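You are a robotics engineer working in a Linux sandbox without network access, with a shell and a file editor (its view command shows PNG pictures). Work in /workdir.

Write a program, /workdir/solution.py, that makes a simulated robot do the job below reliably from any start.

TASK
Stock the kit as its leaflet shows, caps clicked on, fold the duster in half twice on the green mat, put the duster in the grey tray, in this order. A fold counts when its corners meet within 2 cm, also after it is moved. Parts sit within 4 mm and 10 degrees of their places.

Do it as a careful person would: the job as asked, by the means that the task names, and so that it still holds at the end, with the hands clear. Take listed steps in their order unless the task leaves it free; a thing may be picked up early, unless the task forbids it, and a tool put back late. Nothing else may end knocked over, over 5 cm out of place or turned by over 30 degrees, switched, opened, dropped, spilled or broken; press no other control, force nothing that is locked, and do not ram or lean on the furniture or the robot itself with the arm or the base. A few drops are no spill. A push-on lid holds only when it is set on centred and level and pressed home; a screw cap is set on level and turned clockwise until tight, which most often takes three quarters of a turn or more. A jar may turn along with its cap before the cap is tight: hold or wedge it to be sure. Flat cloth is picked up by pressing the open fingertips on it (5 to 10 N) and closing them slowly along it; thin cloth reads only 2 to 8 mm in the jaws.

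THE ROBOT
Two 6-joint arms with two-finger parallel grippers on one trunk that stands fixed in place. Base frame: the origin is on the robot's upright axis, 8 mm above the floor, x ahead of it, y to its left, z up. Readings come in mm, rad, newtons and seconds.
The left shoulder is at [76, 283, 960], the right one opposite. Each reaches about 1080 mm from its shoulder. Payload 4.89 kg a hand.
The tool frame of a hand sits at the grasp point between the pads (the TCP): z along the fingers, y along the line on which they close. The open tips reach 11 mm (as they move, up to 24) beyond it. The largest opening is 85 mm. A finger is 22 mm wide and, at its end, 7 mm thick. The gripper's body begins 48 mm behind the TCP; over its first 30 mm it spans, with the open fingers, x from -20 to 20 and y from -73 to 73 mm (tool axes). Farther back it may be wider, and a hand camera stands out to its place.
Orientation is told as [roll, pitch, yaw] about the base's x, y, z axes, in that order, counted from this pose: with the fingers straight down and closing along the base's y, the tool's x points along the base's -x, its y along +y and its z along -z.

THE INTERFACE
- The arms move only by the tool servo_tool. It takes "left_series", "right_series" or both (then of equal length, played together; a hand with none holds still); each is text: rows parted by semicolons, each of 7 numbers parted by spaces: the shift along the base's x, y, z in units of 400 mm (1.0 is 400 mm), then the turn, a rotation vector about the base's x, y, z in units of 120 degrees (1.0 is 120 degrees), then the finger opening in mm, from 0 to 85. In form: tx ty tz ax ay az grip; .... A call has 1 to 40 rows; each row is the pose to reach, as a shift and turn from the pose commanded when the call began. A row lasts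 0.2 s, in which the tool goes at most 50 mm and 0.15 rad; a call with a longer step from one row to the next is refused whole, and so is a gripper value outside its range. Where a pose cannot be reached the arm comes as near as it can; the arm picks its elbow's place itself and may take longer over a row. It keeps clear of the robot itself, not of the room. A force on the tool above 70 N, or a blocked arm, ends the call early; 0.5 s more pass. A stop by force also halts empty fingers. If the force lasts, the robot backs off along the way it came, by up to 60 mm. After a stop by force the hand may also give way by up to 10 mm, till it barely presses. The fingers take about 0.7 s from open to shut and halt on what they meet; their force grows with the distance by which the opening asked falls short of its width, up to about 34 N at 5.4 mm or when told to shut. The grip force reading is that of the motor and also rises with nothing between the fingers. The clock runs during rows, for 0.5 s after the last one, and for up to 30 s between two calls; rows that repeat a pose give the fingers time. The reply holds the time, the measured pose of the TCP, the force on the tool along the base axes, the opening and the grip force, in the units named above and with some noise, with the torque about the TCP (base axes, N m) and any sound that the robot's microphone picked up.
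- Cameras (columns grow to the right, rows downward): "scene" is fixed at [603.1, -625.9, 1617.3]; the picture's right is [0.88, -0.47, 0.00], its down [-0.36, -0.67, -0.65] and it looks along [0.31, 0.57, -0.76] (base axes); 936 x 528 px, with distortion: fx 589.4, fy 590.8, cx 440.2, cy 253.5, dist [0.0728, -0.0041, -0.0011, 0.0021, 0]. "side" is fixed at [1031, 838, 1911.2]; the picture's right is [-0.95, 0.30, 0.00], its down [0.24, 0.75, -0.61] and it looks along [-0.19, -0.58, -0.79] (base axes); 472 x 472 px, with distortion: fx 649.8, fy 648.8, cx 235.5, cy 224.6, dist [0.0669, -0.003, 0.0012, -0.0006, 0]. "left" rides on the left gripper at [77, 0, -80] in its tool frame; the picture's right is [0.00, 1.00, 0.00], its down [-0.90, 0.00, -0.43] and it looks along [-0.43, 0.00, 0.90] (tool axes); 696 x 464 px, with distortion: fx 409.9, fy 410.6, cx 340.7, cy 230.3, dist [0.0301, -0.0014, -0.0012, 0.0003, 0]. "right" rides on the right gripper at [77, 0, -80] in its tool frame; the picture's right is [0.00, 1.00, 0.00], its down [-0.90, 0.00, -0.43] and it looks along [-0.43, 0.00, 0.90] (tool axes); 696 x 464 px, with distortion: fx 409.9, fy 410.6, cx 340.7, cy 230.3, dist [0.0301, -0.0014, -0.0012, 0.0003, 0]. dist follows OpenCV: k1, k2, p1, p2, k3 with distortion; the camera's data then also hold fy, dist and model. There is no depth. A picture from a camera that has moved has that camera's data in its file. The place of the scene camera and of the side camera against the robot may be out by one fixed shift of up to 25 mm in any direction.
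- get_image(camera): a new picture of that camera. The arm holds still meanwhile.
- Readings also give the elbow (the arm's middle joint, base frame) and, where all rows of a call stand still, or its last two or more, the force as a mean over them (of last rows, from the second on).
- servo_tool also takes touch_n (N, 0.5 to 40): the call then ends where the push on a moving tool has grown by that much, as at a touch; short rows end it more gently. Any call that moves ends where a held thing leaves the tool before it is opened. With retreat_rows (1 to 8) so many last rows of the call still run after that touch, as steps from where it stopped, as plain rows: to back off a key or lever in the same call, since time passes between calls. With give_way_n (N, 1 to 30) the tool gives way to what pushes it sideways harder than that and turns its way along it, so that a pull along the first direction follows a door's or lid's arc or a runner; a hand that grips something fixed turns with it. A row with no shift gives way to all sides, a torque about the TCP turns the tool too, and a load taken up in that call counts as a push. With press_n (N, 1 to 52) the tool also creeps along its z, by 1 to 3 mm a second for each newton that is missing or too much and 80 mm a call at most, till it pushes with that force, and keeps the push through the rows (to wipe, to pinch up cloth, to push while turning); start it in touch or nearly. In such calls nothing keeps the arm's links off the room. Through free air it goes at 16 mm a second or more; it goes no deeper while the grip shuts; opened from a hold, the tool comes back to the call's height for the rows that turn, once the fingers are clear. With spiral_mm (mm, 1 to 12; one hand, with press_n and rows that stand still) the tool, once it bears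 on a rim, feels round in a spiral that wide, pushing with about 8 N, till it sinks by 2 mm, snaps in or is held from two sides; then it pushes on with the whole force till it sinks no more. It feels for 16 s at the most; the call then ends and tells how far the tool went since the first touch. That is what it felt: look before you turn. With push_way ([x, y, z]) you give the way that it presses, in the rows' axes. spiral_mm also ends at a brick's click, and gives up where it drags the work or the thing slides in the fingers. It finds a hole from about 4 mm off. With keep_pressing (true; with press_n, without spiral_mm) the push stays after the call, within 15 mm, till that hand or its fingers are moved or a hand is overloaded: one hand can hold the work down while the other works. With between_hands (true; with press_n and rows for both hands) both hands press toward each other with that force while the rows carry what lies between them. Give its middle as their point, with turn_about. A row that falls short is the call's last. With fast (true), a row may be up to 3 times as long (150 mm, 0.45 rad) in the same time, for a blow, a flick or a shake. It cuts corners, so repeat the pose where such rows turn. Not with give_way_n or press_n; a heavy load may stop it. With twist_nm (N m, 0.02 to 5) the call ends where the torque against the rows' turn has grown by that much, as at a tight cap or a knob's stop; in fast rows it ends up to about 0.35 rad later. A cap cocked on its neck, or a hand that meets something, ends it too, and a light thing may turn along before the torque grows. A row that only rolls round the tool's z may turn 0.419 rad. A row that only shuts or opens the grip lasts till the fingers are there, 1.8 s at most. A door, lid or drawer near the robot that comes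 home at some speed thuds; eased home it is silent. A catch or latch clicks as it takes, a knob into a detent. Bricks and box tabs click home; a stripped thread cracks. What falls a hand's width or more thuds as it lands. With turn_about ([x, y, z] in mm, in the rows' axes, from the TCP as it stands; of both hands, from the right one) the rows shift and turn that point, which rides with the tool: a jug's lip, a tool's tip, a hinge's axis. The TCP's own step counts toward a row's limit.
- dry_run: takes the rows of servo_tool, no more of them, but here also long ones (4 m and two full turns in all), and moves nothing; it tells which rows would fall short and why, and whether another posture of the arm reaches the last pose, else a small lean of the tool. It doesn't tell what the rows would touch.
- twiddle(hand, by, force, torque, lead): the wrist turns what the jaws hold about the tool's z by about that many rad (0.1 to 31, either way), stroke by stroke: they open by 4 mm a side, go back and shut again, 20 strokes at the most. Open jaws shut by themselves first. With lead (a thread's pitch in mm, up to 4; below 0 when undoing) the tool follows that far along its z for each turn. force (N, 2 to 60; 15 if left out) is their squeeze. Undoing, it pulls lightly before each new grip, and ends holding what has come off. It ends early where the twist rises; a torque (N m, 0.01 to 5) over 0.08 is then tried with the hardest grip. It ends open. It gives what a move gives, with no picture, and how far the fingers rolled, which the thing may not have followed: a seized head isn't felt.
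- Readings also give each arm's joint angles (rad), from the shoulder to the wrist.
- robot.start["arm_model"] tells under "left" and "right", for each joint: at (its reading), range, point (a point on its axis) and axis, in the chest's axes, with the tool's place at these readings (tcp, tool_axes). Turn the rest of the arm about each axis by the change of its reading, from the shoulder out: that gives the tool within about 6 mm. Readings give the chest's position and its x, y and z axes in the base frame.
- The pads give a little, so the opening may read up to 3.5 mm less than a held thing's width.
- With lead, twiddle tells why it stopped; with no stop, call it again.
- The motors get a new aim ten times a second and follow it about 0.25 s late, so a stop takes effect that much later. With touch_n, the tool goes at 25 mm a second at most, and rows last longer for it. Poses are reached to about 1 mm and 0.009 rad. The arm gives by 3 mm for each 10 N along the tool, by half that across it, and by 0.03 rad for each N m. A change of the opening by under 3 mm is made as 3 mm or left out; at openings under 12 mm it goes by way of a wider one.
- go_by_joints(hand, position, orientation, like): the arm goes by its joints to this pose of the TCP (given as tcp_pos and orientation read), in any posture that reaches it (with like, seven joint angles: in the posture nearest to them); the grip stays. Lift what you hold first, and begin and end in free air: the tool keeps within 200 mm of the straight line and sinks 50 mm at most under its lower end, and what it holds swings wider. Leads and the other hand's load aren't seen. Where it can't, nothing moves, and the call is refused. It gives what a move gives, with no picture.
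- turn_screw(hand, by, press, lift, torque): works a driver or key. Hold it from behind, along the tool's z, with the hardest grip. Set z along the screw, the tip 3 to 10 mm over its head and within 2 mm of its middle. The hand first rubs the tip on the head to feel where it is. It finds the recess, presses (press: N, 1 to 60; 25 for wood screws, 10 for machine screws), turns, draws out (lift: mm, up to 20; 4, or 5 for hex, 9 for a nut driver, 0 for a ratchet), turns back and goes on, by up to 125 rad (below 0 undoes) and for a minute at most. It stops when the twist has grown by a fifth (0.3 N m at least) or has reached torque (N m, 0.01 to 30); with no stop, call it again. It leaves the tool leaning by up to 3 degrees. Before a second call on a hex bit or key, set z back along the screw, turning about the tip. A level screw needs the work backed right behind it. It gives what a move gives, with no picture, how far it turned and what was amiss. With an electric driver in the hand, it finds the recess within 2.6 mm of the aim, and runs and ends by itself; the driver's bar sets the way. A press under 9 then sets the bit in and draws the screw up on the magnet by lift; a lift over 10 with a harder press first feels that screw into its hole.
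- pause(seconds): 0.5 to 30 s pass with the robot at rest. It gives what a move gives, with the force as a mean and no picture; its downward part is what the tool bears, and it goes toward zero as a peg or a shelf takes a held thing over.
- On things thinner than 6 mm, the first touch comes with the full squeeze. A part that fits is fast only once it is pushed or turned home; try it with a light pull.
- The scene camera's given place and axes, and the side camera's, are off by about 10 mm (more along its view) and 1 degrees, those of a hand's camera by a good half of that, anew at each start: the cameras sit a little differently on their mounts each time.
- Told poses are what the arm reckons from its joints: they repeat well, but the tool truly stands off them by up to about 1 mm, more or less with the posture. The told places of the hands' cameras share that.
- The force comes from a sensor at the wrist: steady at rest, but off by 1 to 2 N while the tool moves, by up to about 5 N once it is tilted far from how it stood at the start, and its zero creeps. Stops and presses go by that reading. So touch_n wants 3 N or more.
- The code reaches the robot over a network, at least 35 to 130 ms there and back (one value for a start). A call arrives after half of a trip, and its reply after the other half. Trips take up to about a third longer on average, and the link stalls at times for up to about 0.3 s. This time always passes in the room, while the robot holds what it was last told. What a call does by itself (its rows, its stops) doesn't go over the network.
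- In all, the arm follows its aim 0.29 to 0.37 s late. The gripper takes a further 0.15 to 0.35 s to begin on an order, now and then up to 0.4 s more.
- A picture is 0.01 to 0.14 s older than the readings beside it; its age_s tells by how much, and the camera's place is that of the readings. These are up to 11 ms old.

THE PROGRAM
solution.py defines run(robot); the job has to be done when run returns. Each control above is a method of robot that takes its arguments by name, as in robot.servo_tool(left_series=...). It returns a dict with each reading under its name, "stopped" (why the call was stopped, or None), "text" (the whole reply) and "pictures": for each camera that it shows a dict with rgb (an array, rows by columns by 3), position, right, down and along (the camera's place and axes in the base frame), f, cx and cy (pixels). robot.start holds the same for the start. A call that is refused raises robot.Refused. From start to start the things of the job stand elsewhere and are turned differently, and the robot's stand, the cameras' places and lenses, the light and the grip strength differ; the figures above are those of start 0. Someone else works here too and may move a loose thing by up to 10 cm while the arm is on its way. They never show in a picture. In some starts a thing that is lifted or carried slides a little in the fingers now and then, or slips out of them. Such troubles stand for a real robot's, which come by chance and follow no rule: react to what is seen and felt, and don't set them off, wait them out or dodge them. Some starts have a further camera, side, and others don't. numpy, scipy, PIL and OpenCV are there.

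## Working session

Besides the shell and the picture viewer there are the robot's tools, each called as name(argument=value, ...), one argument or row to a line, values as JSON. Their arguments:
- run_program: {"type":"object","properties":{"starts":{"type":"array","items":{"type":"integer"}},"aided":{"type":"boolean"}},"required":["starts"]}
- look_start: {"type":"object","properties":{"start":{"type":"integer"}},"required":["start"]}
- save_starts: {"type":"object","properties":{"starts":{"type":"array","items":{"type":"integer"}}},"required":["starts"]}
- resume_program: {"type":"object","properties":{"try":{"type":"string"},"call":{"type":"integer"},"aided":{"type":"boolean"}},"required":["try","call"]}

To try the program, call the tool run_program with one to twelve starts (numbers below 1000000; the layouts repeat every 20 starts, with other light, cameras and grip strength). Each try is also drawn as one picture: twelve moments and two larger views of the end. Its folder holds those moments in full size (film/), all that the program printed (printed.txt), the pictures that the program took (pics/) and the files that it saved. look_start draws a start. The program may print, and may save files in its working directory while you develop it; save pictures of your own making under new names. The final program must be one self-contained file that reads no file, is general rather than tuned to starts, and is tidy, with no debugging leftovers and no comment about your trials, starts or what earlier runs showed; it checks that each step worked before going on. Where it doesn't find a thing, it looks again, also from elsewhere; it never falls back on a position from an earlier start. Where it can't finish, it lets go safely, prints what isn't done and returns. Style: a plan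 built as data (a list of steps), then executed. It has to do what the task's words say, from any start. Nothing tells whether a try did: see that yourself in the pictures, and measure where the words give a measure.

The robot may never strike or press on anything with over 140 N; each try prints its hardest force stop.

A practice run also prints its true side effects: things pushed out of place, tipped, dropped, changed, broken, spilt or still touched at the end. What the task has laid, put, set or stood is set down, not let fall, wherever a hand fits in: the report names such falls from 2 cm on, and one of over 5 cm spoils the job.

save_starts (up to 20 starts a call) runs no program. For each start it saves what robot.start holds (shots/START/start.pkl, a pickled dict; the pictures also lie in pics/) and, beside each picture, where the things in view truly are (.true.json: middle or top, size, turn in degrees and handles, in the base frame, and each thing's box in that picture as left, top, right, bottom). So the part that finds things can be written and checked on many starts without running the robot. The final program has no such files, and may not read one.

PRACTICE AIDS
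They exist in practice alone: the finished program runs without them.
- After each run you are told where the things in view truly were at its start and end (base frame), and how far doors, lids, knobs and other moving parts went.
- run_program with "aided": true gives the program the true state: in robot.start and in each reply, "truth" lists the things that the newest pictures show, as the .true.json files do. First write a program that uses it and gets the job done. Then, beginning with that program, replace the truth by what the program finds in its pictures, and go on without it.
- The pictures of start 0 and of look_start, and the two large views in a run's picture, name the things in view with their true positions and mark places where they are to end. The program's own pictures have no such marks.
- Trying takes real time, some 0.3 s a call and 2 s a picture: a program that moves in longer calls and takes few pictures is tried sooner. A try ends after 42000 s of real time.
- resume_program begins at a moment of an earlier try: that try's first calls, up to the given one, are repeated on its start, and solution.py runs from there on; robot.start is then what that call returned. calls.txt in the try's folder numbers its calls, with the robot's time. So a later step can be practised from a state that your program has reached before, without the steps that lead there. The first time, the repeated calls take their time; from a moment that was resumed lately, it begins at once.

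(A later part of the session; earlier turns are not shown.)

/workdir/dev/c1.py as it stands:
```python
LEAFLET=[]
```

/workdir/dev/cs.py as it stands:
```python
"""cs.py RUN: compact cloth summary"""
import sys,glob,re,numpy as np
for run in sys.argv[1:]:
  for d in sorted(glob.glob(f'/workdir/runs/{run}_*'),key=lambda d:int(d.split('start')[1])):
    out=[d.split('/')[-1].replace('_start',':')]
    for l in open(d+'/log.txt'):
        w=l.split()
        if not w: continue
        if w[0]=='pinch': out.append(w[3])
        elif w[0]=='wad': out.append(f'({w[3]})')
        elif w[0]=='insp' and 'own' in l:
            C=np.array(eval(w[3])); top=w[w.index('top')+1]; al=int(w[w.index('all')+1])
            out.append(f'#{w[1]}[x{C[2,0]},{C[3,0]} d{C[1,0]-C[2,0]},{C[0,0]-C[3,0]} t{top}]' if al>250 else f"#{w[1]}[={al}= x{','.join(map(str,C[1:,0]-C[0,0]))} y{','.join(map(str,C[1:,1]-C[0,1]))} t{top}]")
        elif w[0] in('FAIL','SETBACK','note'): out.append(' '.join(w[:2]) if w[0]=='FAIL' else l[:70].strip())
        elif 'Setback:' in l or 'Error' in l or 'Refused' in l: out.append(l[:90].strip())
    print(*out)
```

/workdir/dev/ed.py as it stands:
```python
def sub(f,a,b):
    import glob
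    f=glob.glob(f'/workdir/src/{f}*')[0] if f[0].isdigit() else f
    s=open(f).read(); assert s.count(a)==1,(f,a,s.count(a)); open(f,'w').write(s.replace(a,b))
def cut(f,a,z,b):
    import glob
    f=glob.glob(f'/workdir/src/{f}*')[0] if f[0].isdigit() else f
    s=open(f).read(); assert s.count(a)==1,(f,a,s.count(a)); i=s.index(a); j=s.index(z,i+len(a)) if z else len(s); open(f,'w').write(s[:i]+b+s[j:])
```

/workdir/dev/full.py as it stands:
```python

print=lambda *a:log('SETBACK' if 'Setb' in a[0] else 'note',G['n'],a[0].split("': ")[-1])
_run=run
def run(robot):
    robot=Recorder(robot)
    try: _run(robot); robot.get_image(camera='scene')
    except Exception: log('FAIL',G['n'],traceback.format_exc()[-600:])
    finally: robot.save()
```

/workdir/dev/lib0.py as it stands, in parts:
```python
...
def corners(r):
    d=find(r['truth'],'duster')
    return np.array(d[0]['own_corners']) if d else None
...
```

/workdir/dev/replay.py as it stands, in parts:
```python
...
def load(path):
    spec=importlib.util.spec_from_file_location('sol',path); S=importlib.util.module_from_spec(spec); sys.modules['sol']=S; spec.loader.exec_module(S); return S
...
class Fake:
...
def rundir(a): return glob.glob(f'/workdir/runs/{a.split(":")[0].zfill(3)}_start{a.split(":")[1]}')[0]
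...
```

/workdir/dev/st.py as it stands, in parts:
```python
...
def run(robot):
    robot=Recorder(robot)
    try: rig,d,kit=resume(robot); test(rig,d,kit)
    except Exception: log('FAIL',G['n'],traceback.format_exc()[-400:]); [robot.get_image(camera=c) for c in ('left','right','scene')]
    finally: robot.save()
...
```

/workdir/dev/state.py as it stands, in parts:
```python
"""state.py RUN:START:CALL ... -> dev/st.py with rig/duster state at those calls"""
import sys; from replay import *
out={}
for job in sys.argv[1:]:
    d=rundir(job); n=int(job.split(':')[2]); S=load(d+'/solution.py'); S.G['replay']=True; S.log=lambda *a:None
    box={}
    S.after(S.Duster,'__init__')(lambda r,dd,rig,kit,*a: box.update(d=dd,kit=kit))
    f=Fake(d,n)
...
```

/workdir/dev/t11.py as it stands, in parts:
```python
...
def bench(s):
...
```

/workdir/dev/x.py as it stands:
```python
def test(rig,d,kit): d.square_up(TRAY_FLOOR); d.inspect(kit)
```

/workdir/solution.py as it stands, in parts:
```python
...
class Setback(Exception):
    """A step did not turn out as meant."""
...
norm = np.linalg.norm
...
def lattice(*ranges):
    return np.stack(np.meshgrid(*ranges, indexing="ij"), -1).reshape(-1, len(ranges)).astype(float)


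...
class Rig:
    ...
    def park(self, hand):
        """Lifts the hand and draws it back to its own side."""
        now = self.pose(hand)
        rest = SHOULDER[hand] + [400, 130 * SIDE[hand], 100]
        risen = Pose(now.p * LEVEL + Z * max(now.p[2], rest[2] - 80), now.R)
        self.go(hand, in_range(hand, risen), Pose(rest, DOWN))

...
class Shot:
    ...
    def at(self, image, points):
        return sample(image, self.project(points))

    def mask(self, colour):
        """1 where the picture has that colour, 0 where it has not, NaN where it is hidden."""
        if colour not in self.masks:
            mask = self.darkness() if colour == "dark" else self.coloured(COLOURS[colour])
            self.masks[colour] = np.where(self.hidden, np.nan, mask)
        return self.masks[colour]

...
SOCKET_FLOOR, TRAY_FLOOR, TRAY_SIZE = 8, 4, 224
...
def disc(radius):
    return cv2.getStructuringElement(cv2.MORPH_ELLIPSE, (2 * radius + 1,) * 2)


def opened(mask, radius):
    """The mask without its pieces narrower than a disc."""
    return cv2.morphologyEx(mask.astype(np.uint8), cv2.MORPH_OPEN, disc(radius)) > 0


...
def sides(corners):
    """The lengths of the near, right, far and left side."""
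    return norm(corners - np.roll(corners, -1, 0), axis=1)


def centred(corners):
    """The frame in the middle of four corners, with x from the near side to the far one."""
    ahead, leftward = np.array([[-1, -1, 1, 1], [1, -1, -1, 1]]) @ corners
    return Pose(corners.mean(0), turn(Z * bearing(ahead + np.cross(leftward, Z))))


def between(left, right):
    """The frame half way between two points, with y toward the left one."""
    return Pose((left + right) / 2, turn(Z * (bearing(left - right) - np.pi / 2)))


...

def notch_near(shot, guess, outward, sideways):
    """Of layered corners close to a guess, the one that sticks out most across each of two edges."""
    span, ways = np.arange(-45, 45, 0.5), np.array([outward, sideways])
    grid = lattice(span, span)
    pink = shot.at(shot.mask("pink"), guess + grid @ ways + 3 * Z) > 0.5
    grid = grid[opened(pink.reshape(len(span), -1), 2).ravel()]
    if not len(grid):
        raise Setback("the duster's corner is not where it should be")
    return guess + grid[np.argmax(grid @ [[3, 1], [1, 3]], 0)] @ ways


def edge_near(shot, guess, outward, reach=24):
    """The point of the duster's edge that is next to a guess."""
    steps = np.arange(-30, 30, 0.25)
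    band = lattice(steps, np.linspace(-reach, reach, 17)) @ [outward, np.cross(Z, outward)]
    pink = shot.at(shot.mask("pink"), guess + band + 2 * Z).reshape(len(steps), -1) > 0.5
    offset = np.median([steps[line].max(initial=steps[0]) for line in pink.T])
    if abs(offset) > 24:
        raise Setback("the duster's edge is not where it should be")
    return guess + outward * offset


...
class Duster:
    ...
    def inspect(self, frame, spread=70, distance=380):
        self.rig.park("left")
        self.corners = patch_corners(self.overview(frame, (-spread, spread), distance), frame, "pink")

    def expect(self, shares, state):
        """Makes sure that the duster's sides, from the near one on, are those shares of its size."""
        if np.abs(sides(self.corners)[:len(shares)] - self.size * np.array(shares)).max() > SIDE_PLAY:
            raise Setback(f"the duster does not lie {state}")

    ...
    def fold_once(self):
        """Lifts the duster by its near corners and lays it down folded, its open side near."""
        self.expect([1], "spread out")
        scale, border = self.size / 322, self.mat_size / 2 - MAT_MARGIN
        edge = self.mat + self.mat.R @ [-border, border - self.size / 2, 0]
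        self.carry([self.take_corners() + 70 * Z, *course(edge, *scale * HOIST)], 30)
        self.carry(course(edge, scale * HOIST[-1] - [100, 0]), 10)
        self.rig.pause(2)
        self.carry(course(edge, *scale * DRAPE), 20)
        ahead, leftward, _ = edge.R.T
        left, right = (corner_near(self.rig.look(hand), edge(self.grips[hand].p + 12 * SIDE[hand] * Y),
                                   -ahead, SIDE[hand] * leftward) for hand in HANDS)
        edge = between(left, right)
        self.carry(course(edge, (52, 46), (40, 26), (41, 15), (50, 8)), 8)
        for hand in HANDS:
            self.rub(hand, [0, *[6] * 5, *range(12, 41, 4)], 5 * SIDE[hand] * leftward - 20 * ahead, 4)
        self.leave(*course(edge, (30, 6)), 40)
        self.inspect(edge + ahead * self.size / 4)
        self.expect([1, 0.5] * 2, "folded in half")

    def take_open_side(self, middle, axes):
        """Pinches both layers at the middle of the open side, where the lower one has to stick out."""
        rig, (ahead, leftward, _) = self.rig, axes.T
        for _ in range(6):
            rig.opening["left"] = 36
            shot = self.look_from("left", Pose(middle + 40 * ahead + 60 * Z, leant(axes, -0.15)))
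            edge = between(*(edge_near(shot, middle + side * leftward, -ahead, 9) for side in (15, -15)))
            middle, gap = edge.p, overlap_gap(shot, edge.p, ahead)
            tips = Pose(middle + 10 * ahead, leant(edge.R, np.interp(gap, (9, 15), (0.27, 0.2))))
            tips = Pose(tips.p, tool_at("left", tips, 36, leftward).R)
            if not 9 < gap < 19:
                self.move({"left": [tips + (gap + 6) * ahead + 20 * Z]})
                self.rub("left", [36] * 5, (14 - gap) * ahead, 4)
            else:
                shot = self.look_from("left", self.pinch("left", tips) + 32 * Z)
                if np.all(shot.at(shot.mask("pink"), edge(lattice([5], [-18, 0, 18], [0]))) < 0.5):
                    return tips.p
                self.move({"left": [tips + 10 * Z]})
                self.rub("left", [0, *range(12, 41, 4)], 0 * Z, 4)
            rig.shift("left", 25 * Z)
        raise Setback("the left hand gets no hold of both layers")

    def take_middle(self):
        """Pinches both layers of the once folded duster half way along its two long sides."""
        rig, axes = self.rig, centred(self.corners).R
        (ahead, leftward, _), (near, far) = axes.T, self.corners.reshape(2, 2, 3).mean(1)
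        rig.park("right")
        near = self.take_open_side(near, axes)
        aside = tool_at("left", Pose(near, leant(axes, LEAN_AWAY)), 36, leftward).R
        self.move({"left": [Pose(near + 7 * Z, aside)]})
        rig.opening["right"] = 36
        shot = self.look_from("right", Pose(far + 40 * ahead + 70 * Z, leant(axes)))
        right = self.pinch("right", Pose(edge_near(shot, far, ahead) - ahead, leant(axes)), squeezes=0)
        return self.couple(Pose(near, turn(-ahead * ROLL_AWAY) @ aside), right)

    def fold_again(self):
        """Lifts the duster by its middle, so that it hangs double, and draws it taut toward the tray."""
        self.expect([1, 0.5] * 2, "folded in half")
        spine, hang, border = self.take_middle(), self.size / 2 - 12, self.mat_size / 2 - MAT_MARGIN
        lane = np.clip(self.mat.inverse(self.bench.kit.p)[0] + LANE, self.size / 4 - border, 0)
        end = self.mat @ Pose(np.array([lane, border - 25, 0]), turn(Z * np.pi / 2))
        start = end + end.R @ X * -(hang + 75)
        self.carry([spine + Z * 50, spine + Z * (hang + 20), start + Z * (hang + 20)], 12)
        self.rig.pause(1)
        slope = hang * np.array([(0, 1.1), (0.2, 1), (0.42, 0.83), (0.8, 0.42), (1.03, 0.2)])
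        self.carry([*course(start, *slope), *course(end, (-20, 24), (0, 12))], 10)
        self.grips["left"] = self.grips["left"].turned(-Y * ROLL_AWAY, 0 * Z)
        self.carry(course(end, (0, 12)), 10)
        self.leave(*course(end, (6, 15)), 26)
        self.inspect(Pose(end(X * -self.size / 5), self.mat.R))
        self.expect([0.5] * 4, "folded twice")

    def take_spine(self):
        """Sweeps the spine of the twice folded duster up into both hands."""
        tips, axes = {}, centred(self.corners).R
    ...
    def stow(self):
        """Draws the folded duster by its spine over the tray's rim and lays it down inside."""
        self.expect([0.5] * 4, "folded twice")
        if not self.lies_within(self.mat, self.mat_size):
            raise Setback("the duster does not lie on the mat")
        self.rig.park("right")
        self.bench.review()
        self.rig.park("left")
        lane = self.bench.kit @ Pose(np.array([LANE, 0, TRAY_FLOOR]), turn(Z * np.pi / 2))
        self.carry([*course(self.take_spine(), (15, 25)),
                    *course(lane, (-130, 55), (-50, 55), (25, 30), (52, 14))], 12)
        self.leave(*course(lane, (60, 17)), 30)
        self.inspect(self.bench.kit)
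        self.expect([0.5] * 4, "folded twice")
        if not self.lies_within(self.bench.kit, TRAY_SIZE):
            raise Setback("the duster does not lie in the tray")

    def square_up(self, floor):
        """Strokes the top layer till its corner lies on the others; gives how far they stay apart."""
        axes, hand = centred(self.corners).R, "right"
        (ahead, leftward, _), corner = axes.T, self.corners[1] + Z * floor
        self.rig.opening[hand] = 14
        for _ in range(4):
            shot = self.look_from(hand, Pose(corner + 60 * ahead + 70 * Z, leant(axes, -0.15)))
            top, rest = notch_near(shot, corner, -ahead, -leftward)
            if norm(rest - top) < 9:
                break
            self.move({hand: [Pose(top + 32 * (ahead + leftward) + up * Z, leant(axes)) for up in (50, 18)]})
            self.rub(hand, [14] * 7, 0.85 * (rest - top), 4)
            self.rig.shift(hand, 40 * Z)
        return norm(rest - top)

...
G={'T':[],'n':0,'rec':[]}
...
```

```bash
cd /workdir/dev && python3 - <<'E'
from ed import *
cut('70','def notch_near','def edge_near','''def notch_near(shot, guess, outward, sideways):
    """Of layered corners close to a guess, the one that sticks out most across each of two edges."""
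    span, ways = np.arange(-50, 50, 0.5), np.array([outward, sideways])
    grid = lattice(span, span)
    pink = opened(shot.at(shot.mask("pink"), guess + grid @ ways + 3 * Z).reshape(len(span), -1) > 0.5, 2)
    bluntness = np.where(pink, cv2.GaussianBlur(np.float32(pink), (0, 0), 7), 1)
    tips = grid[(bluntness <= np.minimum(cv2.erode(bluntness, disc(8)), 0.42)).ravel()]
    if not len(tips):
        raise Setback("the duster's corner is not where it should be")
    return guess + tips[np.argmax(tips @ [[1, -1], [-1, 1]], 0)] @ ways


''')
sub('70','''        rig, axes = self.rig, centred(self.corners).R
        (ahead, leftward, _), (near, far) = axes.T, self.corners.reshape(2, 2, 3).mean(1)
        rig.park("right")
        near = self.take_open_side(near, axes)
''','''        rig, side = self.rig, between(*self.corners[:2])
        axes, (ahead, leftward, _) = side.R, side.R.T
        far = side(X * sides(self.corners)[1::2].mean())
        rig.park("right")
        near = self.take_open_side(side.p, axes)
''')
sub('70','for _ in range(6):\n            rig.opening["left"] = 36','for attempt in range(6):\n            rig.opening["left"] = 36')
sub('70','if not 9 < gap < 19:','if not 9 - attempt / 2 < gap < 19:')
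sub('70','(14 - gap) * ahead, 4)','(16 + attempt - gap) * ahead, 4)')
sub('70','(52, 46), (40, 26), (41, 15), (50, 8)','(54, 46), (42, 26), (43, 15), (52, 8)')
sub('70','(30, 6)), 40)','(32, 6)), 40)')
sub('70','''        self.expect([0.5] * 4, "folded twice")

    def take_spine''','''        self.expect([0.5] * 4, "folded twice")
        self.square_up(0)

    def take_spine''')
sub('70','''        self.inspect(self.bench.kit)
''','''        self.inspect(self.bench.kit)
        self.square_up(TRAY_FLOOR)
''')
sub('70','if norm(rest - top) < 9:','if norm(rest - top) < 8:')
sub('70','0.85 * (rest - top), 4)','0.9 * (rest - top) + 3 * ahead, 4)')
sub('cs.py',"elif w[0] in('FAIL','SETBACK','note'): out.append(","elif w[0]=='note': out.append(' '.join(w[1:])[:60].replace('The job is done.','OK'))\n        elif w[0] in('FAIL','SETBACK'): out.append(")
open('t27.py','w').write('''from replay import *
S=load('/workdir/solution.py'); S.G['replay']=True
for j in sys.argv[1:]:
    try: S.run(Fake(rundir(j)))
    except End: pass
''')
E
./b.sh c_common.py st.py x.py; python3 t27.py 045:119 046:10 | cut -c1-150; ./b.sh c_common.py full.py c1.py
```

```text
1687 solution.py
note N [-14,17] =34= [[-30,16],[-15,-2],[-14,0]]
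note N [-6,4] =20= [[-20,-1],[-13,-6],[-14,0]]
insp 17 own [[-148,278,5],[-168,279,9],[-162,273,7],[-162,279,5]] f1 14 9 all 20 top 28 open 0.25 sides [162,167,167,159] err [[3,3],[2,0],[3,-3],[5,6
note N [-11,36] =40= [[-13,30],[-1,-6],[3,-7]]
FAIL 21 kdir/solution.py", line 1515, in square_up
    self.move({hand: [Pose(top + 32 * (ahead + leftward) + up * Z, leant(axes)) for up in (50, 18)]})
    ~~~~~~~~~^^^^^^^^^^^^^^^^^^^^^^^^^^^^^^^^^^^^^^^^^^^^^^^^^^^^^^^^^^^^^^^^^^^^^^^^^^^^^^^^^^^^^^^^
  File "/workdir/solution.py", line 1336, in move
    raise Setback(f"a hand was held up: {rig.reply['stopped']}")
sol.Setback: a hand was held up: None

1681 solution.py
```

run_program(
  starts=[18,119,107,109,103,104,106,108,111,112,114,116],
  aided=true,
)

```text
start 18: the program ran to its end; ended at 407 s after 213 calls; force stops 0; side effects: none; picture: runs/047_start18/film.png
truly, at the start (base frame, mm): contact cleaner bottle middle [480.0, 579.0, 784.0], turned 156.0 degrees; screen cleaner bottle middle [450.0, 515.0, 784.0], turned 2.0 degrees; swab tube middle [609.0, 621.0, 784.0], turned -115.0 degrees; soft brush middle [535.0, 520.0, 802.0], turned -93.0 degrees; brass brush middle [595.0, 517.0, 802.0], turned -93.0 degrees; contact pen middle [655.0, 514.0, 799.0], turned -93.0 degrees; bottle cap middle [356.0, 443.0, 753.0], turned 29.0 degrees; bottle cap middle [484.0, 643.0, 753.0], turned -59.0 degrees; bottle cap middle [719.0, 586.0, 753.0], turned 130.0 degrees; pen cap middle [746.0, 483.0, 753.0], turned 56.0 degrees; duster middle [649.0, -11.0, 746.0], its own corners [[436.0, 83.0, 746.0], [546.0, -225.0, 745.0], [858.0, -100.0, 745.0], [755.0, 183.0, 745.0]], 96% lying open; green mat top [645.0, -25.0, 744.0], turned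 -81.0 degrees; grey tray top [522.0, 319.0, 748.0], turned -81.0 degrees; brush holder middle [595.0, 517.0, 758.0], turned -93.0 degrees; small microphone middle [475.0, 732.0, 759.0], turned -79.0 degrees; small microphone middle [586.0, 751.0, 759.0], turned -77.0 degrees
truly, at the end (base frame, mm): contact cleaner bottle middle [480.0, 579.0, 784.0], turned 156.0 degrees; screen cleaner bottle middle [450.0, 515.0, 784.0], turned 2.0 degrees; swab tube middle [609.0, 621.0, 784.0], turned -115.0 degrees; soft brush middle [535.0, 520.0, 802.0], turned -93.0 degrees; brass brush middle [595.0, 517.0, 802.0], turned -93.0 degrees; contact pen middle [655.0, 514.0, 799.0], turned -93.0 degrees; bottle cap middle [356.0, 443.0, 753.0], turned 29.0 degrees; bottle cap middle [484.0, 643.0, 753.0], turned -59.0 degrees; bottle cap middle [719.0, 586.0, 753.0], turned 130.0 degrees; pen cap middle [746.0, 483.0, 753.0], turned 56.0 degrees; duster middle [527.0, 305.0, 755.0], its own corners [[422.0, 231.0, 757.0], [522.0, 207.0, 750.0], [553.0, 208.0, 770.0], [494.0, 200.0, 749.0]], 29% lying open; green mat top [645.0, -25.0, 744.0], turned -81.0 degrees; grey tray top [522.0, 319.0, 748.0], turned -81.0 degrees; brush holder middle [595.0, 517.0, 758.0], turned -93.0 degrees; small microphone middle [475.0, 732.0, 759.0], turned -79.0 degrees; small microphone middle [365.0, 714.0, 759.0], turned -84.0 degrees

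start 119: the program ran to its end; ended at 244 s after 122 calls; force stops 0; side effects: none; picture: runs/047_start119/film.png
truly, at the start (base frame, mm): contact cleaner bottle middle [438.0, 512.0, 779.0], turned 43.0 degrees; screen cleaner bottle middle [536.0, 595.0, 779.0], turned -32.0 degrees; swab tube middle [542.0, 537.0, 779.0], turned 141.0 degrees; soft brush middle [614.0, 462.0, 797.0], turned -91.0 degrees; brass brush middle [674.0, 461.0, 797.0], turned -91.0 degrees; contact pen middle [734.0, 460.0, 794.0], turned -91.0 degrees; bottle cap middle [779.0, 569.0, 748.0], turned -127.0 degrees; bottle cap middle [710.0, 597.0, 748.0], turned -176.0 degrees; bottle cap middle [461.0, 447.0, 748.0], turned 112.0 degrees; pen cap middle [446.0, 622.0, 748.0], turned 98.0 degrees; duster middle [670.0, -63.0, 741.0], its own corners [[466.0, 49.0, 741.0], [550.0, -268.0, 740.0], [871.0, -169.0, 740.0], [791.0, 122.0, 740.0]], 97% lying open; green mat top [670.0, -72.0, 739.0], turned -84.0 degrees; grey tray top [569.0, 279.0, 743.0], turned -84.0 degrees; small microphone middle [437.0, 683.0, 753.0], turned -87.0 degrees; small microphone middle [549.0, 695.0, 753.0], turned -82.0 degrees; cleaning kit middle [601.0, 283.0, 759.0], turned -84.0 degrees
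truly, at the end (base frame, mm): contact cleaner bottle middle [438.0, 512.0, 779.0], turned 43.0 degrees; screen cleaner bottle middle [536.0, 595.0, 779.0], turned -32.0 degrees; swab tube middle [542.0, 537.0, 779.0], turned 141.0 degrees; soft brush middle [614.0, 462.0, 797.0], turned -91.0 degrees; brass brush middle [674.0, 461.0, 797.0], turned -91.0 degrees; contact pen middle [734.0, 460.0, 794.0], turned -91.0 degrees; bottle cap middle [779.0, 569.0, 748.0], turned -127.0 degrees; bottle cap middle [710.0, 597.0, 748.0], turned -176.0 degrees; bottle cap middle [461.0, 447.0, 748.0], turned 112.0 degrees; pen cap middle [446.0, 622.0, 748.0], turned 98.0 degrees; duster middle [525.0, -50.0, 745.0], its own corners [[427.0, 72.0, 741.0], [450.0, -182.0, 740.0], [462.0, -197.0, 740.0], [431.0, 71.0, 739.0]], 42% lying open; green mat top [670.0, -72.0, 739.0], turned -84.0 degrees; grey tray top [569.0, 279.0, 743.0], turned -84.0 degrees; small microphone middle [437.0, 683.0, 753.0], turned -87.0 degrees; small microphone middle [549.0, 695.0, 753.0], turned -82.0 degrees; spare battery pack middle [410.0, 801.0, 782.0], turned -84.0 degrees

start 107: the program ran to its end; ended at 266 s after 130 calls; force stops 0; side effects: none; picture: runs/047_start107/film.png
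truly, at the start (base frame, mm): contact cleaner bottle middle [684.0, 343.0, 777.0], turned -180.0 degrees; screen cleaner bottle middle [878.0, 428.0, 777.0], turned -48.0 degrees; swab tube middle [793.0, 368.0, 777.0], turned 138.0 degrees; soft brush middle [706.0, 282.0, 795.0], turned -99.0 degrees; brass brush middle [765.0, 272.0, 795.0], turned -99.0 degrees; contact pen middle [824.0, 263.0, 792.0], turned -99.0 degrees; bottle cap middle [630.0, 353.0, 746.0], turned 55.0 degrees; bottle cap middle [723.0, 391.0, 746.0], turned -125.0 degrees; bottle cap middle [550.0, 418.0, 746.0], turned -56.0 degrees; pen cap middle [858.0, 322.0, 746.0], turned -59.0 degrees; duster middle [606.0, -241.0, 739.0], its own corners [[437.0, -81.0, 739.0], [438.0, -408.0, 738.0], [773.0, -395.0, 738.0], [770.0, -93.0, 738.0]], 97% lying open; green mat top [604.0, -227.0, 737.0], turned -99.0 degrees; grey tray top [598.0, 138.0, 741.0], turned -99.0 degrees; small microphone middle [577.0, 563.0, 752.0], turned -102.0 degrees; small microphone middle [687.0, 545.0, 752.0], turned -97.0 degrees; cleaning kit middle [630.0, 133.0, 757.0], turned -99.0 degrees
truly, at the end (base frame, mm): contact cleaner bottle middle [684.0, 343.0, 777.0], turned -180.0 degrees; screen cleaner bottle middle [878.0, 428.0, 777.0], turned -48.0 degrees; swab tube middle [793.0, 368.0, 777.0], turned 138.0 degrees; soft brush middle [706.0, 282.0, 795.0], turned -99.0 degrees; brass brush middle [765.0, 272.0, 795.0], turned -99.0 degrees; contact pen middle [824.0, 263.0, 792.0], turned -99.0 degrees; bottle cap middle [630.0, 353.0, 746.0], turned 55.0 degrees; bottle cap middle [723.0, 391.0, 746.0], turned -125.0 degrees; bottle cap middle [550.0, 418.0, 746.0], turned -56.0 degrees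; pen cap middle [858.0, 322.0, 746.0], turned -59.0 degrees; duster middle [589.0, 129.0, 744.0], its own corners [[504.0, 62.0, 742.0], [504.0, 54.0, 747.0], [507.0, 53.0, 745.0], [507.0, 54.0, 743.0]], 26% lying open; green mat top [604.0, -227.0, 737.0], turned -99.0 degrees; grey tray top [598.0, 138.0, 741.0], turned -99.0 degrees; small microphone middle [577.0, 563.0, 752.0], turned -102.0 degrees; spare battery pack middle [581.0, 683.0, 780.0], turned -99.0 degrees; spare battery pack middle [633.0, 675.0, 780.0], turned -99.0 degrees

start 109: the program ran to its end; ended at 263 s after 130 calls; force stops 0; side effects: none; picture: runs/047_start109/film.png
truly, at the start (base frame, mm): contact cleaner bottle middle [551.0, 515.0, 776.0], turned -86.0 degrees; screen cleaner bottle middle [500.0, 499.0, 776.0], turned 10.0 degrees; swab tube middle [519.0, 392.0, 776.0], turned -78.0 degrees; soft brush middle [656.0, 417.0, 794.0], turned -82.0 degrees; brass brush middle [716.0, 425.0, 794.0], turned -82.0 degrees; contact pen middle [775.0, 434.0, 791.0], turned -82.0 degrees; bottle cap middle [563.0, 398.0, 745.0], turned 105.0 degrees; bottle cap middle [408.0, 427.0, 745.0], turned -106.0 degrees; bottle cap middle [701.0, 535.0, 745.0], turned 58.0 degrees; pen cap middle [391.0, 488.0, 745.0], turned 22.0 degrees; duster middle [684.0, -113.0, 738.0], its own corners [[473.0, -15.0, 738.0], [578.0, -325.0, 737.0], [891.0, -205.0, 737.0], [792.0, 80.0, 737.0]], 96% lying open; green mat top [690.0, -104.0, 736.0], turned -83.0 degrees; grey tray top [583.0, 246.0, 740.0], turned -83.0 degrees; brush holder middle [716.0, 425.0, 750.0], turned -82.0 degrees; small microphone middle [556.0, 661.0, 751.0], turned -81.0 degrees; small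 microphone middle [668.0, 674.0, 751.0], turned -79.0 degrees
truly, at the end (base frame, mm): contact cleaner bottle middle [551.0, 515.0, 776.0], turned -86.0 degrees; screen cleaner bottle middle [500.0, 499.0, 776.0], turned 10.0 degrees; swab tube middle [519.0, 392.0, 776.0], turned -78.0 degrees; soft brush middle [656.0, 417.0, 794.0], turned -82.0 degrees; brass brush middle [716.0, 425.0, 794.0], turned -82.0 degrees; contact pen middle [775.0, 434.0, 791.0], turned -82.0 degrees; bottle cap middle [563.0, 398.0, 745.0], turned 105.0 degrees; bottle cap middle [408.0, 427.0, 745.0], turned -106.0 degrees; bottle cap middle [701.0, 535.0, 745.0], turned 58.0 degrees; pen cap middle [391.0, 488.0, 745.0], turned 22.0 degrees; duster middle [572.0, 237.0, 745.0], its own corners [[513.0, 150.0, 741.0], [499.0, 147.0, 744.0], [503.0, 143.0, 741.0], [516.0, 147.0, 742.0]], 26% lying open; green mat top [690.0, -104.0, 736.0], turned -83.0 degrees; grey tray top [583.0, 246.0, 740.0], turned -83.0 degrees; small microphone middle [445.0, 648.0, 751.0], turned -86.0 degrees; small microphone middle [556.0, 661.0, 751.0], turned -81.0 degrees; spare battery pack middle [416.0, 765.0, 779.0], turned -83.0 degrees

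start 103: the program ran to its end; ended at 354 s after 186 calls; force stops 0; side effects: none; picture: runs/047_start103/film.png
truly, at the start (base frame, mm): contact cleaner bottle middle [672.0, 282.0, 773.0], turned -55.0 degrees; screen cleaner bottle middle [850.0, 323.0, 773.0], turned 22.0 degrees; swab tube middle [835.0, 204.0, 773.0], turned -166.0 degrees; soft brush middle [767.0, 159.0, 791.0], turned -101.0 degrees; brass brush middle [826.0, 148.0, 791.0], turned -101.0 degrees; contact pen middle [885.0, 136.0, 788.0], turned -101.0 degrees; bottle cap middle [530.0, 245.0, 742.0], turned -75.0 degrees; bottle cap middle [705.0, 203.0, 742.0], turned -37.0 degrees; bottle cap middle [719.0, 327.0, 742.0], turned 9.0 degrees; pen cap middle [578.0, 196.0, 742.0], turned 5.0 degrees; duster middle [636.0, -323.0, 735.0], its own corners [[477.0, -153.0, 735.0], [457.0, -480.0, 734.0], [793.0, -487.0, 734.0], [808.0, -186.0, 734.0]], 96% lying open; green mat top [628.0, -344.0, 733.0], turned -102.0 degrees; grey tray top [636.0, 22.0, 737.0], turned -102.0 degrees; small microphone middle [741.0, 424.0, 748.0], turned -100.0 degrees; small microphone middle [632.0, 447.0, 748.0], turned -105.0 degrees; tall battery pack middle [793.0, 536.0, 795.0], turned -102.0 degrees
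truly, at the end (base frame, mm): contact cleaner bottle middle [672.0, 282.0, 773.0], turned -55.0 degrees; screen cleaner bottle middle [850.0, 323.0, 773.0], turned 22.0 degrees; swab tube middle [835.0, 204.0, 773.0], turned -166.0 degrees; soft brush middle [767.0, 159.0, 791.0], turned -101.0 degrees; brass brush middle [826.0, 148.0, 791.0], turned -101.0 degrees; contact pen middle [885.0, 136.0, 788.0], turned -101.0 degrees; bottle cap middle [530.0, 245.0, 742.0], turned -75.0 degrees; bottle cap middle [705.0, 203.0, 742.0], turned -37.0 degrees; bottle cap middle [719.0, 327.0, 742.0], turned 9.0 degrees; pen cap middle [578.0, 196.0, 742.0], turned 5.0 degrees; duster middle [649.0, -4.0, 746.0], its own corners [[530.0, -33.0, 739.0], [624.0, -93.0, 738.0], [606.0, -90.0, 738.0], [588.0, -86.0, 738.0]], 27% lying open; green mat top [628.0, -344.0, 733.0], turned -102.0 degrees; grey tray top [636.0, 22.0, 737.0], turned -102.0 degrees; spare battery pack middle [641.0, 567.0, 776.0], turned -102.0 degrees; spare battery pack middle [692.0, 557.0, 776.0], turned -102.0 degrees; small microphone middle [632.0, 447.0, 748.0], turned -105.0 degrees

start 104: the program ran to its end; ended at 266 s after 130 calls; force stops 0; side effects: none; picture: runs/047_start104/film.png
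truly, at the start (base frame, mm): contact cleaner bottle middle [626.0, 589.0, 769.0], turned -76.0 degrees; screen cleaner bottle middle [403.0, 317.0, 769.0], turned 67.0 degrees; swab tube middle [437.0, 425.0, 769.0], turned -132.0 degrees; soft brush middle [539.0, 464.0, 787.0], turned -72.0 degrees; brass brush middle [596.0, 483.0, 787.0], turned -72.0 degrees; contact pen middle [653.0, 502.0, 784.0], turned -72.0 degrees; bottle cap middle [523.0, 596.0, 738.0], turned 77.0 degrees; bottle cap middle [838.0, 622.0, 738.0], turned 82.0 degrees; bottle cap middle [386.0, 500.0, 738.0], turned 22.0 degrees; pen cap middle [485.0, 540.0, 738.0], turned -31.0 degrees; duster middle [730.0, -69.0, 732.0], its own corners [[509.0, 4.0, 731.0], [649.0, -292.0, 731.0], [946.0, -138.0, 731.0], [816.0, 134.0, 731.0]], 96% lying open; green mat top [727.0, -81.0, 730.0], turned -77.0 degrees; grey tray top [582.0, 255.0, 733.0], turned -77.0 degrees; small microphone middle [400.0, 638.0, 744.0], turned -80.0 degrees; brush holder middle [596.0, 483.0, 743.0], turned -72.0 degrees; small microphone middle [509.0, 664.0, 744.0], turned -75.0 degrees
truly, at the end (base frame, mm): contact cleaner bottle middle [626.0, 589.0, 769.0], turned -76.0 degrees; screen cleaner bottle middle [403.0, 317.0, 769.0], turned 67.0 degrees; swab tube middle [437.0, 425.0, 769.0], turned -132.0 degrees; soft brush middle [539.0, 464.0, 787.0], turned -72.0 degrees; brass brush middle [596.0, 483.0, 787.0], turned -72.0 degrees; contact pen middle [653.0, 502.0, 784.0], turned -72.0 degrees; bottle cap middle [523.0, 596.0, 738.0], turned 77.0 degrees; bottle cap middle [838.0, 622.0, 738.0], turned 82.0 degrees; bottle cap middle [386.0, 500.0, 738.0], turned 22.0 degrees; pen cap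 middle [485.0, 540.0, 738.0], turned -31.0 degrees; duster middle [579.0, 239.0, 737.0], its own corners [[527.0, 143.0, 734.0], [530.0, 142.0, 740.0], [541.0, 132.0, 737.0], [531.0, 132.0, 736.0]], 27% lying open; green mat top [727.0, -81.0, 730.0], turned -77.0 degrees; grey tray top [582.0, 255.0, 733.0], turned -77.0 degrees; small microphone middle [400.0, 638.0, 744.0], turned -80.0 degrees; small microphone middle [509.0, 664.0, 744.0], turned -75.0 degrees; brush holder middle [596.0, 483.0, 743.0], turned -72.0 degrees

start 106: the program ran to its end; ended at 274 s after 141 calls; force stops 0; side effects: none; picture: runs/047_start106/film.png
truly, at the start (base frame, mm): contact cleaner bottle middle [641.0, 326.0, 765.0], turned -43.0 degrees; screen cleaner bottle middle [755.0, 289.0, 765.0], turned -76.0 degrees; swab tube middle [749.0, 376.0, 765.0], turned -179.0 degrees; soft brush middle [843.0, 299.0, 783.0], turned -73.0 degrees; brass brush middle [901.0, 317.0, 783.0], turned -73.0 degrees; contact pen middle [958.0, 334.0, 780.0], turned -73.0 degrees; bottle cap middle [829.0, 400.0, 734.0], turned 137.0 degrees; bottle cap middle [662.0, 379.0, 734.0], turned -166.0 degrees; bottle cap middle [656.0, 260.0, 734.0], turned -113.0 degrees; pen cap middle [926.0, 440.0, 734.0], turned -152.0 degrees; duster middle [834.0, -237.0, 727.0], its own corners [[635.0, -114.0, 727.0], [703.0, -435.0, 726.0], [1028.0, -353.0, 726.0], [964.0, -59.0, 726.0]], 96% lying open; green mat top [831.0, -250.0, 725.0], turned -87.0 degrees; grey tray top [747.0, 106.0, 729.0], turned -87.0 degrees; small microphone middle [636.0, 516.0, 740.0], turned -90.0 degrees; small microphone middle [748.0, 522.0, 740.0], turned -85.0 degrees; spare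 battery pack middle [614.0, 635.0, 768.0], turned -87.0 degrees
truly, at the end (base frame, mm): contact cleaner bottle middle [641.0, 326.0, 765.0], turned -43.0 degrees; screen cleaner bottle middle [755.0, 289.0, 765.0], turned -76.0 degrees; swab tube middle [749.0, 376.0, 765.0], turned -179.0 degrees; soft brush middle [843.0, 299.0, 783.0], turned -73.0 degrees; brass brush middle [901.0, 317.0, 783.0], turned -73.0 degrees; contact pen middle [958.0, 334.0, 780.0], turned -73.0 degrees; bottle cap middle [829.0, 400.0, 734.0], turned 137.0 degrees; bottle cap middle [662.0, 379.0, 734.0], turned -166.0 degrees; bottle cap middle [656.0, 260.0, 734.0], turned -113.0 degrees; pen cap middle [926.0, 440.0, 734.0], turned -152.0 degrees; duster middle [746.0, 100.0, 733.0], its own corners [[684.0, 9.0, 730.0], [684.0, 8.0, 736.0], [689.0, 0.0, 733.0], [688.0, 8.0, 731.0]], 26% lying open; green mat top [831.0, -250.0, 725.0], turned -87.0 degrees; grey tray top [747.0, 106.0, 729.0], turned -87.0 degrees; spare battery pack middle [614.0, 635.0, 768.0], turned -87.0 degrees; small microphone middle [636.0, 516.0, 740.0], turned -90.0 degrees; spare battery pack middle [666.0, 638.0, 768.0], turned -87.0 degrees

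start 108: the program ran to its end; ended at 265 s after 131 calls; force stops 0; side effects: none; picture: runs/047_start108/film.png
truly, at the start (base frame, mm): contact cleaner bottle middle [588.0, 429.0, 782.0], turned 37.0 degrees; screen cleaner bottle middle [489.0, 293.0, 782.0], turned -172.0 degrees; swab tube middle [487.0, 402.0, 782.0], turned -144.0 degrees; soft brush middle [670.0, 255.0, 800.0], turned -74.0 degrees; brass brush middle [727.0, 272.0, 800.0], turned -74.0 degrees; contact pen middle [785.0, 289.0, 797.0], turned -74.0 degrees; bottle cap middle [782.0, 366.0, 751.0], turned -128.0 degrees; bottle cap middle [608.0, 345.0, 751.0], turned 3.0 degrees; bottle cap middle [609.0, 251.0, 751.0], turned -161.0 degrees; pen cap middle [553.0, 362.0, 751.0], turned 36.0 degrees; duster middle [641.0, -256.0, 744.0], its own corners [[444.0, -130.0, 744.0], [507.0, -452.0, 743.0], [833.0, -375.0, 743.0], [774.0, -80.0, 743.0]], 97% lying open; green mat top [641.0, -282.0, 742.0], turned -89.0 degrees; grey tray top [568.0, 77.0, 746.0], turned -89.0 degrees; brush holder middle [727.0, 272.0, 756.0], turned -74.0 degrees; small microphone middle [581.0, 493.0, 756.0], turned -87.0 degrees; small microphone middle [693.0, 495.0, 756.0], turned -85.0 degrees
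truly, at the end (base frame, mm): contact cleaner bottle middle [588.0, 429.0, 782.0], turned 37.0 degrees; screen cleaner bottle middle [489.0, 293.0, 782.0], turned -172.0 degrees; swab tube middle [487.0, 402.0, 782.0], turned -144.0 degrees; soft brush middle [670.0, 255.0, 800.0], turned -74.0 degrees; brass brush middle [727.0, 272.0, 800.0], turned -74.0 degrees; contact pen middle [785.0, 289.0, 797.0], turned -74.0 degrees; bottle cap middle [782.0, 366.0, 751.0], turned -128.0 degrees; bottle cap middle [608.0, 345.0, 751.0], turned 3.0 degrees; bottle cap middle [609.0, 251.0, 751.0], turned -161.0 degrees; pen cap middle [553.0, 362.0, 751.0], turned 36.0 degrees; duster middle [561.0, 68.0, 749.0], its own corners [[486.0, -12.0, 746.0], [489.0, -17.0, 751.0], [492.0, -18.0, 750.0], [490.0, -17.0, 748.0]], 26% lying open; green mat top [641.0, -282.0, 742.0], turned -89.0 degrees; grey tray top [568.0, 77.0, 746.0], turned -89.0 degrees; spare battery pack middle [451.0, 609.0, 785.0], turned -89.0 degrees; spare battery pack middle [503.0, 611.0, 785.0], turned -89.0 degrees; spare battery pack middle [555.0, 612.0, 785.0], turned -89.0 degrees

start 111: the program ran to its end; ended at 331 s after 178 calls; force stops 0; side effects: none; picture: runs/047_start111/film.png
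truly, at the start (base frame, mm): contact cleaner bottle middle [669.0, 621.0, 777.0], turned -77.0 degrees; screen cleaner bottle middle [433.0, 568.0, 777.0], turned 1.0 degrees; swab tube middle [505.0, 443.0, 777.0], turned -102.0 degrees; soft brush middle [621.0, 439.0, 795.0], turned -58.0 degrees; brass brush middle [672.0, 471.0, 795.0], turned -58.0 degrees; contact pen middle [723.0, 503.0, 792.0], turned -58.0 degrees; bottle cap middle [434.0, 512.0, 746.0], turned -92.0 degrees; bottle cap middle [534.0, 544.0, 746.0], turned -16.0 degrees; bottle cap middle [609.0, 572.0, 746.0], turned 38.0 degrees; pen cap middle [611.0, 626.0, 746.0], turned 29.0 degrees; duster middle [755.0, -78.0, 740.0], its own corners [[537.0, 3.0, 739.0], [666.0, -298.0, 739.0], [969.0, -154.0, 739.0], [848.0, 122.0, 739.0]], 97% lying open; green mat top [756.0, -78.0, 738.0], turned -77.0 degrees; grey tray top [611.0, 258.0, 741.0], turned -77.0 degrees; small microphone middle [429.0, 642.0, 752.0], turned -80.0 degrees; small microphone middle [538.0, 667.0, 752.0], turned -75.0 degrees; spare battery pack middle [437.0, 767.0, 780.0], turned -77.0 degrees
truly, at the end (base frame, mm): contact cleaner bottle middle [669.0, 621.0, 777.0], turned -77.0 degrees; screen cleaner bottle middle [433.0, 568.0, 777.0], turned 1.0 degrees; swab tube middle [505.0, 443.0, 777.0], turned -102.0 degrees; soft brush middle [621.0, 439.0, 795.0], turned -58.0 degrees; brass brush middle [672.0, 471.0, 795.0], turned -58.0 degrees; contact pen middle [723.0, 503.0, 792.0], turned -58.0 degrees; bottle cap middle [434.0, 512.0, 746.0], turned -92.0 degrees; bottle cap middle [534.0, 544.0, 746.0], turned -16.0 degrees; bottle cap middle [609.0, 572.0, 746.0], turned 38.0 degrees; pen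 cap middle [611.0, 626.0, 746.0], turned 29.0 degrees; duster middle [610.0, -77.0, 741.0], its own corners [[487.0, 33.0, 738.0], [551.0, -231.0, 738.0], [582.0, -247.0, 739.0], [502.0, 54.0, 739.0]], 47% lying open; green mat top [756.0, -78.0, 738.0], turned -77.0 degrees; grey tray top [611.0, 258.0, 741.0], turned -77.0 degrees; small microphone middle [429.0, 642.0, 752.0], turned -80.0 degrees; small microphone middle [538.0, 667.0, 752.0], turned -75.0 degrees; spare battery pack middle [386.0, 755.0, 780.0], turned -77.0 degrees

start 112: the program ran to its end; ended at 331 s after 181 calls; force stops 0; side effects: none; picture: runs/047_start112/film.png
truly, at the start (base frame, mm): contact cleaner bottle middle [540.0, 505.0, 772.0], turned -143.0 degrees; screen cleaner bottle middle [668.0, 554.0, 772.0], turned 175.0 degrees; swab tube middle [608.0, 555.0, 772.0], turned 59.0 degrees; soft brush middle [689.0, 410.0, 790.0], turned -78.0 degrees; brass brush middle [748.0, 422.0, 790.0], turned -78.0 degrees; contact pen middle [806.0, 434.0, 787.0], turned -78.0 degrees; bottle cap middle [484.0, 244.0, 741.0], turned -153.0 degrees; bottle cap middle [577.0, 452.0, 741.0], turned 100.0 degrees; bottle cap middle [524.0, 413.0, 741.0], turned 31.0 degrees; pen cap middle [629.0, 452.0, 741.0], turned -89.0 degrees; duster middle [776.0, -107.0, 735.0], its own corners [[565.0, -7.0, 734.0], [668.0, -318.0, 734.0], [982.0, -201.0, 734.0], [886.0, 85.0, 734.0]], 97% lying open; green mat top [779.0, -134.0, 733.0], turned -80.0 degrees; grey tray top [652.0, 209.0, 736.0], turned -80.0 degrees; small microphone middle [491.0, 602.0, 747.0], turned -83.0 degrees; small microphone middle [601.0, 622.0, 747.0], turned -78.0 degrees; brush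 holder middle [748.0, 422.0, 746.0], turned -78.0 degrees
truly, at the end (base frame, mm): contact cleaner bottle middle [540.0, 505.0, 772.0], turned -143.0 degrees; screen cleaner bottle middle [668.0, 554.0, 772.0], turned 175.0 degrees; swab tube middle [608.0, 555.0, 772.0], turned 59.0 degrees; soft brush middle [689.0, 410.0, 790.0], turned -78.0 degrees; brass brush middle [748.0, 422.0, 790.0], turned -78.0 degrees; contact pen middle [806.0, 434.0, 787.0], turned -78.0 degrees; bottle cap middle [484.0, 244.0, 741.0], turned -153.0 degrees; bottle cap middle [577.0, 452.0, 741.0], turned 100.0 degrees; bottle cap middle [524.0, 413.0, 741.0], turned 31.0 degrees; pen cap middle [629.0, 452.0, 741.0], turned -89.0 degrees; duster middle [698.0, -80.0, 739.0], its own corners [[606.0, -121.0, 734.0], [712.0, -215.0, 734.0], [677.0, -204.0, 734.0], [635.0, -167.0, 734.0]], 30% lying open; green mat top [779.0, -134.0, 733.0], turned -80.0 degrees; grey tray top [652.0, 209.0, 736.0], turned -80.0 degrees; small microphone middle [491.0, 602.0, 747.0], turned -83.0 degrees; spare battery pack middle [455.0, 718.0, 775.0], turned -80.0 degrees; spare battery pack middle [506.0, 727.0, 775.0], turned -80.0 degrees

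start 114: the program ran to its end; ended at 290 s after 144 calls; force stops 0; side effects: none; picture: runs/047_start114/film.png
truly, at the start (base frame, mm): contact cleaner bottle middle [599.0, 296.0, 767.0], turned 92.0 degrees; screen cleaner bottle middle [677.0, 326.0, 767.0], turned -157.0 degrees; swab tube middle [993.0, 234.0, 767.0], turned -75.0 degrees; soft brush middle [761.0, 297.0, 785.0], turned -134.0 degrees; brass brush middle [805.0, 255.0, 785.0], turned -134.0 degrees; contact pen middle [848.0, 214.0, 782.0], turned -134.0 degrees; bottle cap middle [920.0, 228.0, 736.0], turned -73.0 degrees; bottle cap middle [688.0, 391.0, 736.0], turned -21.0 degrees; bottle cap middle [558.0, 163.0, 736.0], turned 77.0 degrees; pen cap middle [800.0, 372.0, 736.0], turned -98.0 degrees; duster middle [668.0, -270.0, 729.0], its own corners [[521.0, -89.0, 729.0], [480.0, -414.0, 728.0], [814.0, -443.0, 728.0], [849.0, -144.0, 728.0]], 96% lying open; green mat top [660.0, -294.0, 727.0], turned -105.0 degrees; grey tray top [689.0, 70.0, 731.0], turned -105.0 degrees; small microphone middle [707.0, 495.0, 742.0], turned -108.0 degrees; small microphone middle [816.0, 466.0, 742.0], turned -103.0 degrees; brush holder middle [805.0, 255.0, 741.0], turned -134.0 degrees
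truly, at the end (base frame, mm): contact cleaner bottle middle [599.0, 296.0, 767.0], turned 92.0 degrees; screen cleaner bottle middle [677.0, 326.0, 767.0], turned -157.0 degrees; swab tube middle [993.0, 234.0, 767.0], turned -75.0 degrees; soft brush middle [761.0, 297.0, 785.0], turned -134.0 degrees; brass brush middle [805.0, 255.0, 785.0], turned -134.0 degrees; contact pen middle [848.0, 214.0, 782.0], turned -134.0 degrees; bottle cap middle [920.0, 228.0, 736.0], turned -73.0 degrees; bottle cap middle [688.0, 391.0, 736.0], turned -21.0 degrees; bottle cap middle [558.0, 163.0, 736.0], turned 77.0 degrees; pen cap middle [800.0, 372.0, 736.0], turned -98.0 degrees; duster middle [680.0, 62.0, 734.0], its own corners [[589.0, 5.0, 732.0], [587.0, -3.0, 737.0], [589.0, -5.0, 734.0], [590.0, -1.0, 733.0]], 26% lying open; green mat top [660.0, -294.0, 727.0], turned -105.0 degrees; grey tray top [689.0, 70.0, 731.0], turned -105.0 degrees; small microphone middle [707.0, 495.0, 742.0], turned -108.0 degrees

start 116: the program ran to its end; ended at 264 s after 133 calls; force stops 0; side effects: none; picture: runs/047_start116/film.png
truly, at the start (base frame, mm): contact cleaner bottle middle [683.0, 311.0, 771.0], turned -150.0 degrees; screen cleaner bottle middle [835.0, 400.0, 771.0], turned 3.0 degrees; swab tube middle [979.0, 285.0, 771.0], turned 10.0 degrees; soft brush middle [781.0, 259.0, 789.0], turned -94.0 degrees; brass brush middle [840.0, 255.0, 789.0], turned -94.0 degrees; contact pen middle [900.0, 251.0, 786.0], turned -94.0 degrees; bottle cap middle [718.0, 427.0, 740.0], turned -1.0 degrees; bottle cap middle [713.0, 383.0, 740.0], turned 153.0 degrees; bottle cap middle [619.0, 307.0, 740.0], turned -80.0 degrees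; pen cap middle [809.0, 332.0, 740.0], turned -10.0 degrees; duster middle [706.0, -277.0, 734.0], its own corners [[535.0, -119.0, 733.0], [540.0, -446.0, 733.0], [875.0, -428.0, 733.0], [868.0, -127.0, 733.0]], 97% lying open; green mat top [707.0, -277.0, 732.0], turned -99.0 degrees; grey tray top [700.0, 89.0, 735.0], turned -99.0 degrees; small microphone middle [677.0, 513.0, 746.0], turned -102.0 degrees; small microphone middle [788.0, 496.0, 746.0], turned -97.0 degrees; spare battery pack middle [681.0, 634.0, 774.0], turned -99.0 degrees
truly, at the end (base frame, mm): contact cleaner bottle middle [683.0, 311.0, 771.0], turned -150.0 degrees; screen cleaner bottle middle [835.0, 400.0, 771.0], turned 3.0 degrees; swab tube middle [979.0, 285.0, 771.0], turned 10.0 degrees; soft brush middle [781.0, 259.0, 789.0], turned -94.0 degrees; brass brush middle [840.0, 255.0, 789.0], turned -94.0 degrees; contact pen middle [900.0, 251.0, 786.0], turned -94.0 degrees; bottle cap middle [718.0, 427.0, 740.0], turned -1.0 degrees; bottle cap middle [713.0, 383.0, 740.0], turned 153.0 degrees; bottle cap middle [619.0, 307.0, 740.0], turned -80.0 degrees; pen cap middle [809.0, 332.0, 740.0], turned -10.0 degrees; duster middle [689.0, 81.0, 739.0], its own corners [[604.0, 13.0, 736.0], [602.0, 10.0, 740.0], [605.0, 7.0, 739.0], [605.0, 9.0, 737.0]], 26% lying open; green mat top [707.0, -277.0, 732.0], turned -99.0 degrees; grey tray top [700.0, 89.0, 735.0], turned -99.0 degrees; spare battery pack middle [681.0, 634.0, 774.0], turned -99.0 degrees; small microphone middle [677.0, 513.0, 746.0], turned -102.0 degrees; spare battery pack middle [733.0, 626.0, 774.0], turned -99.0 degrees
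```

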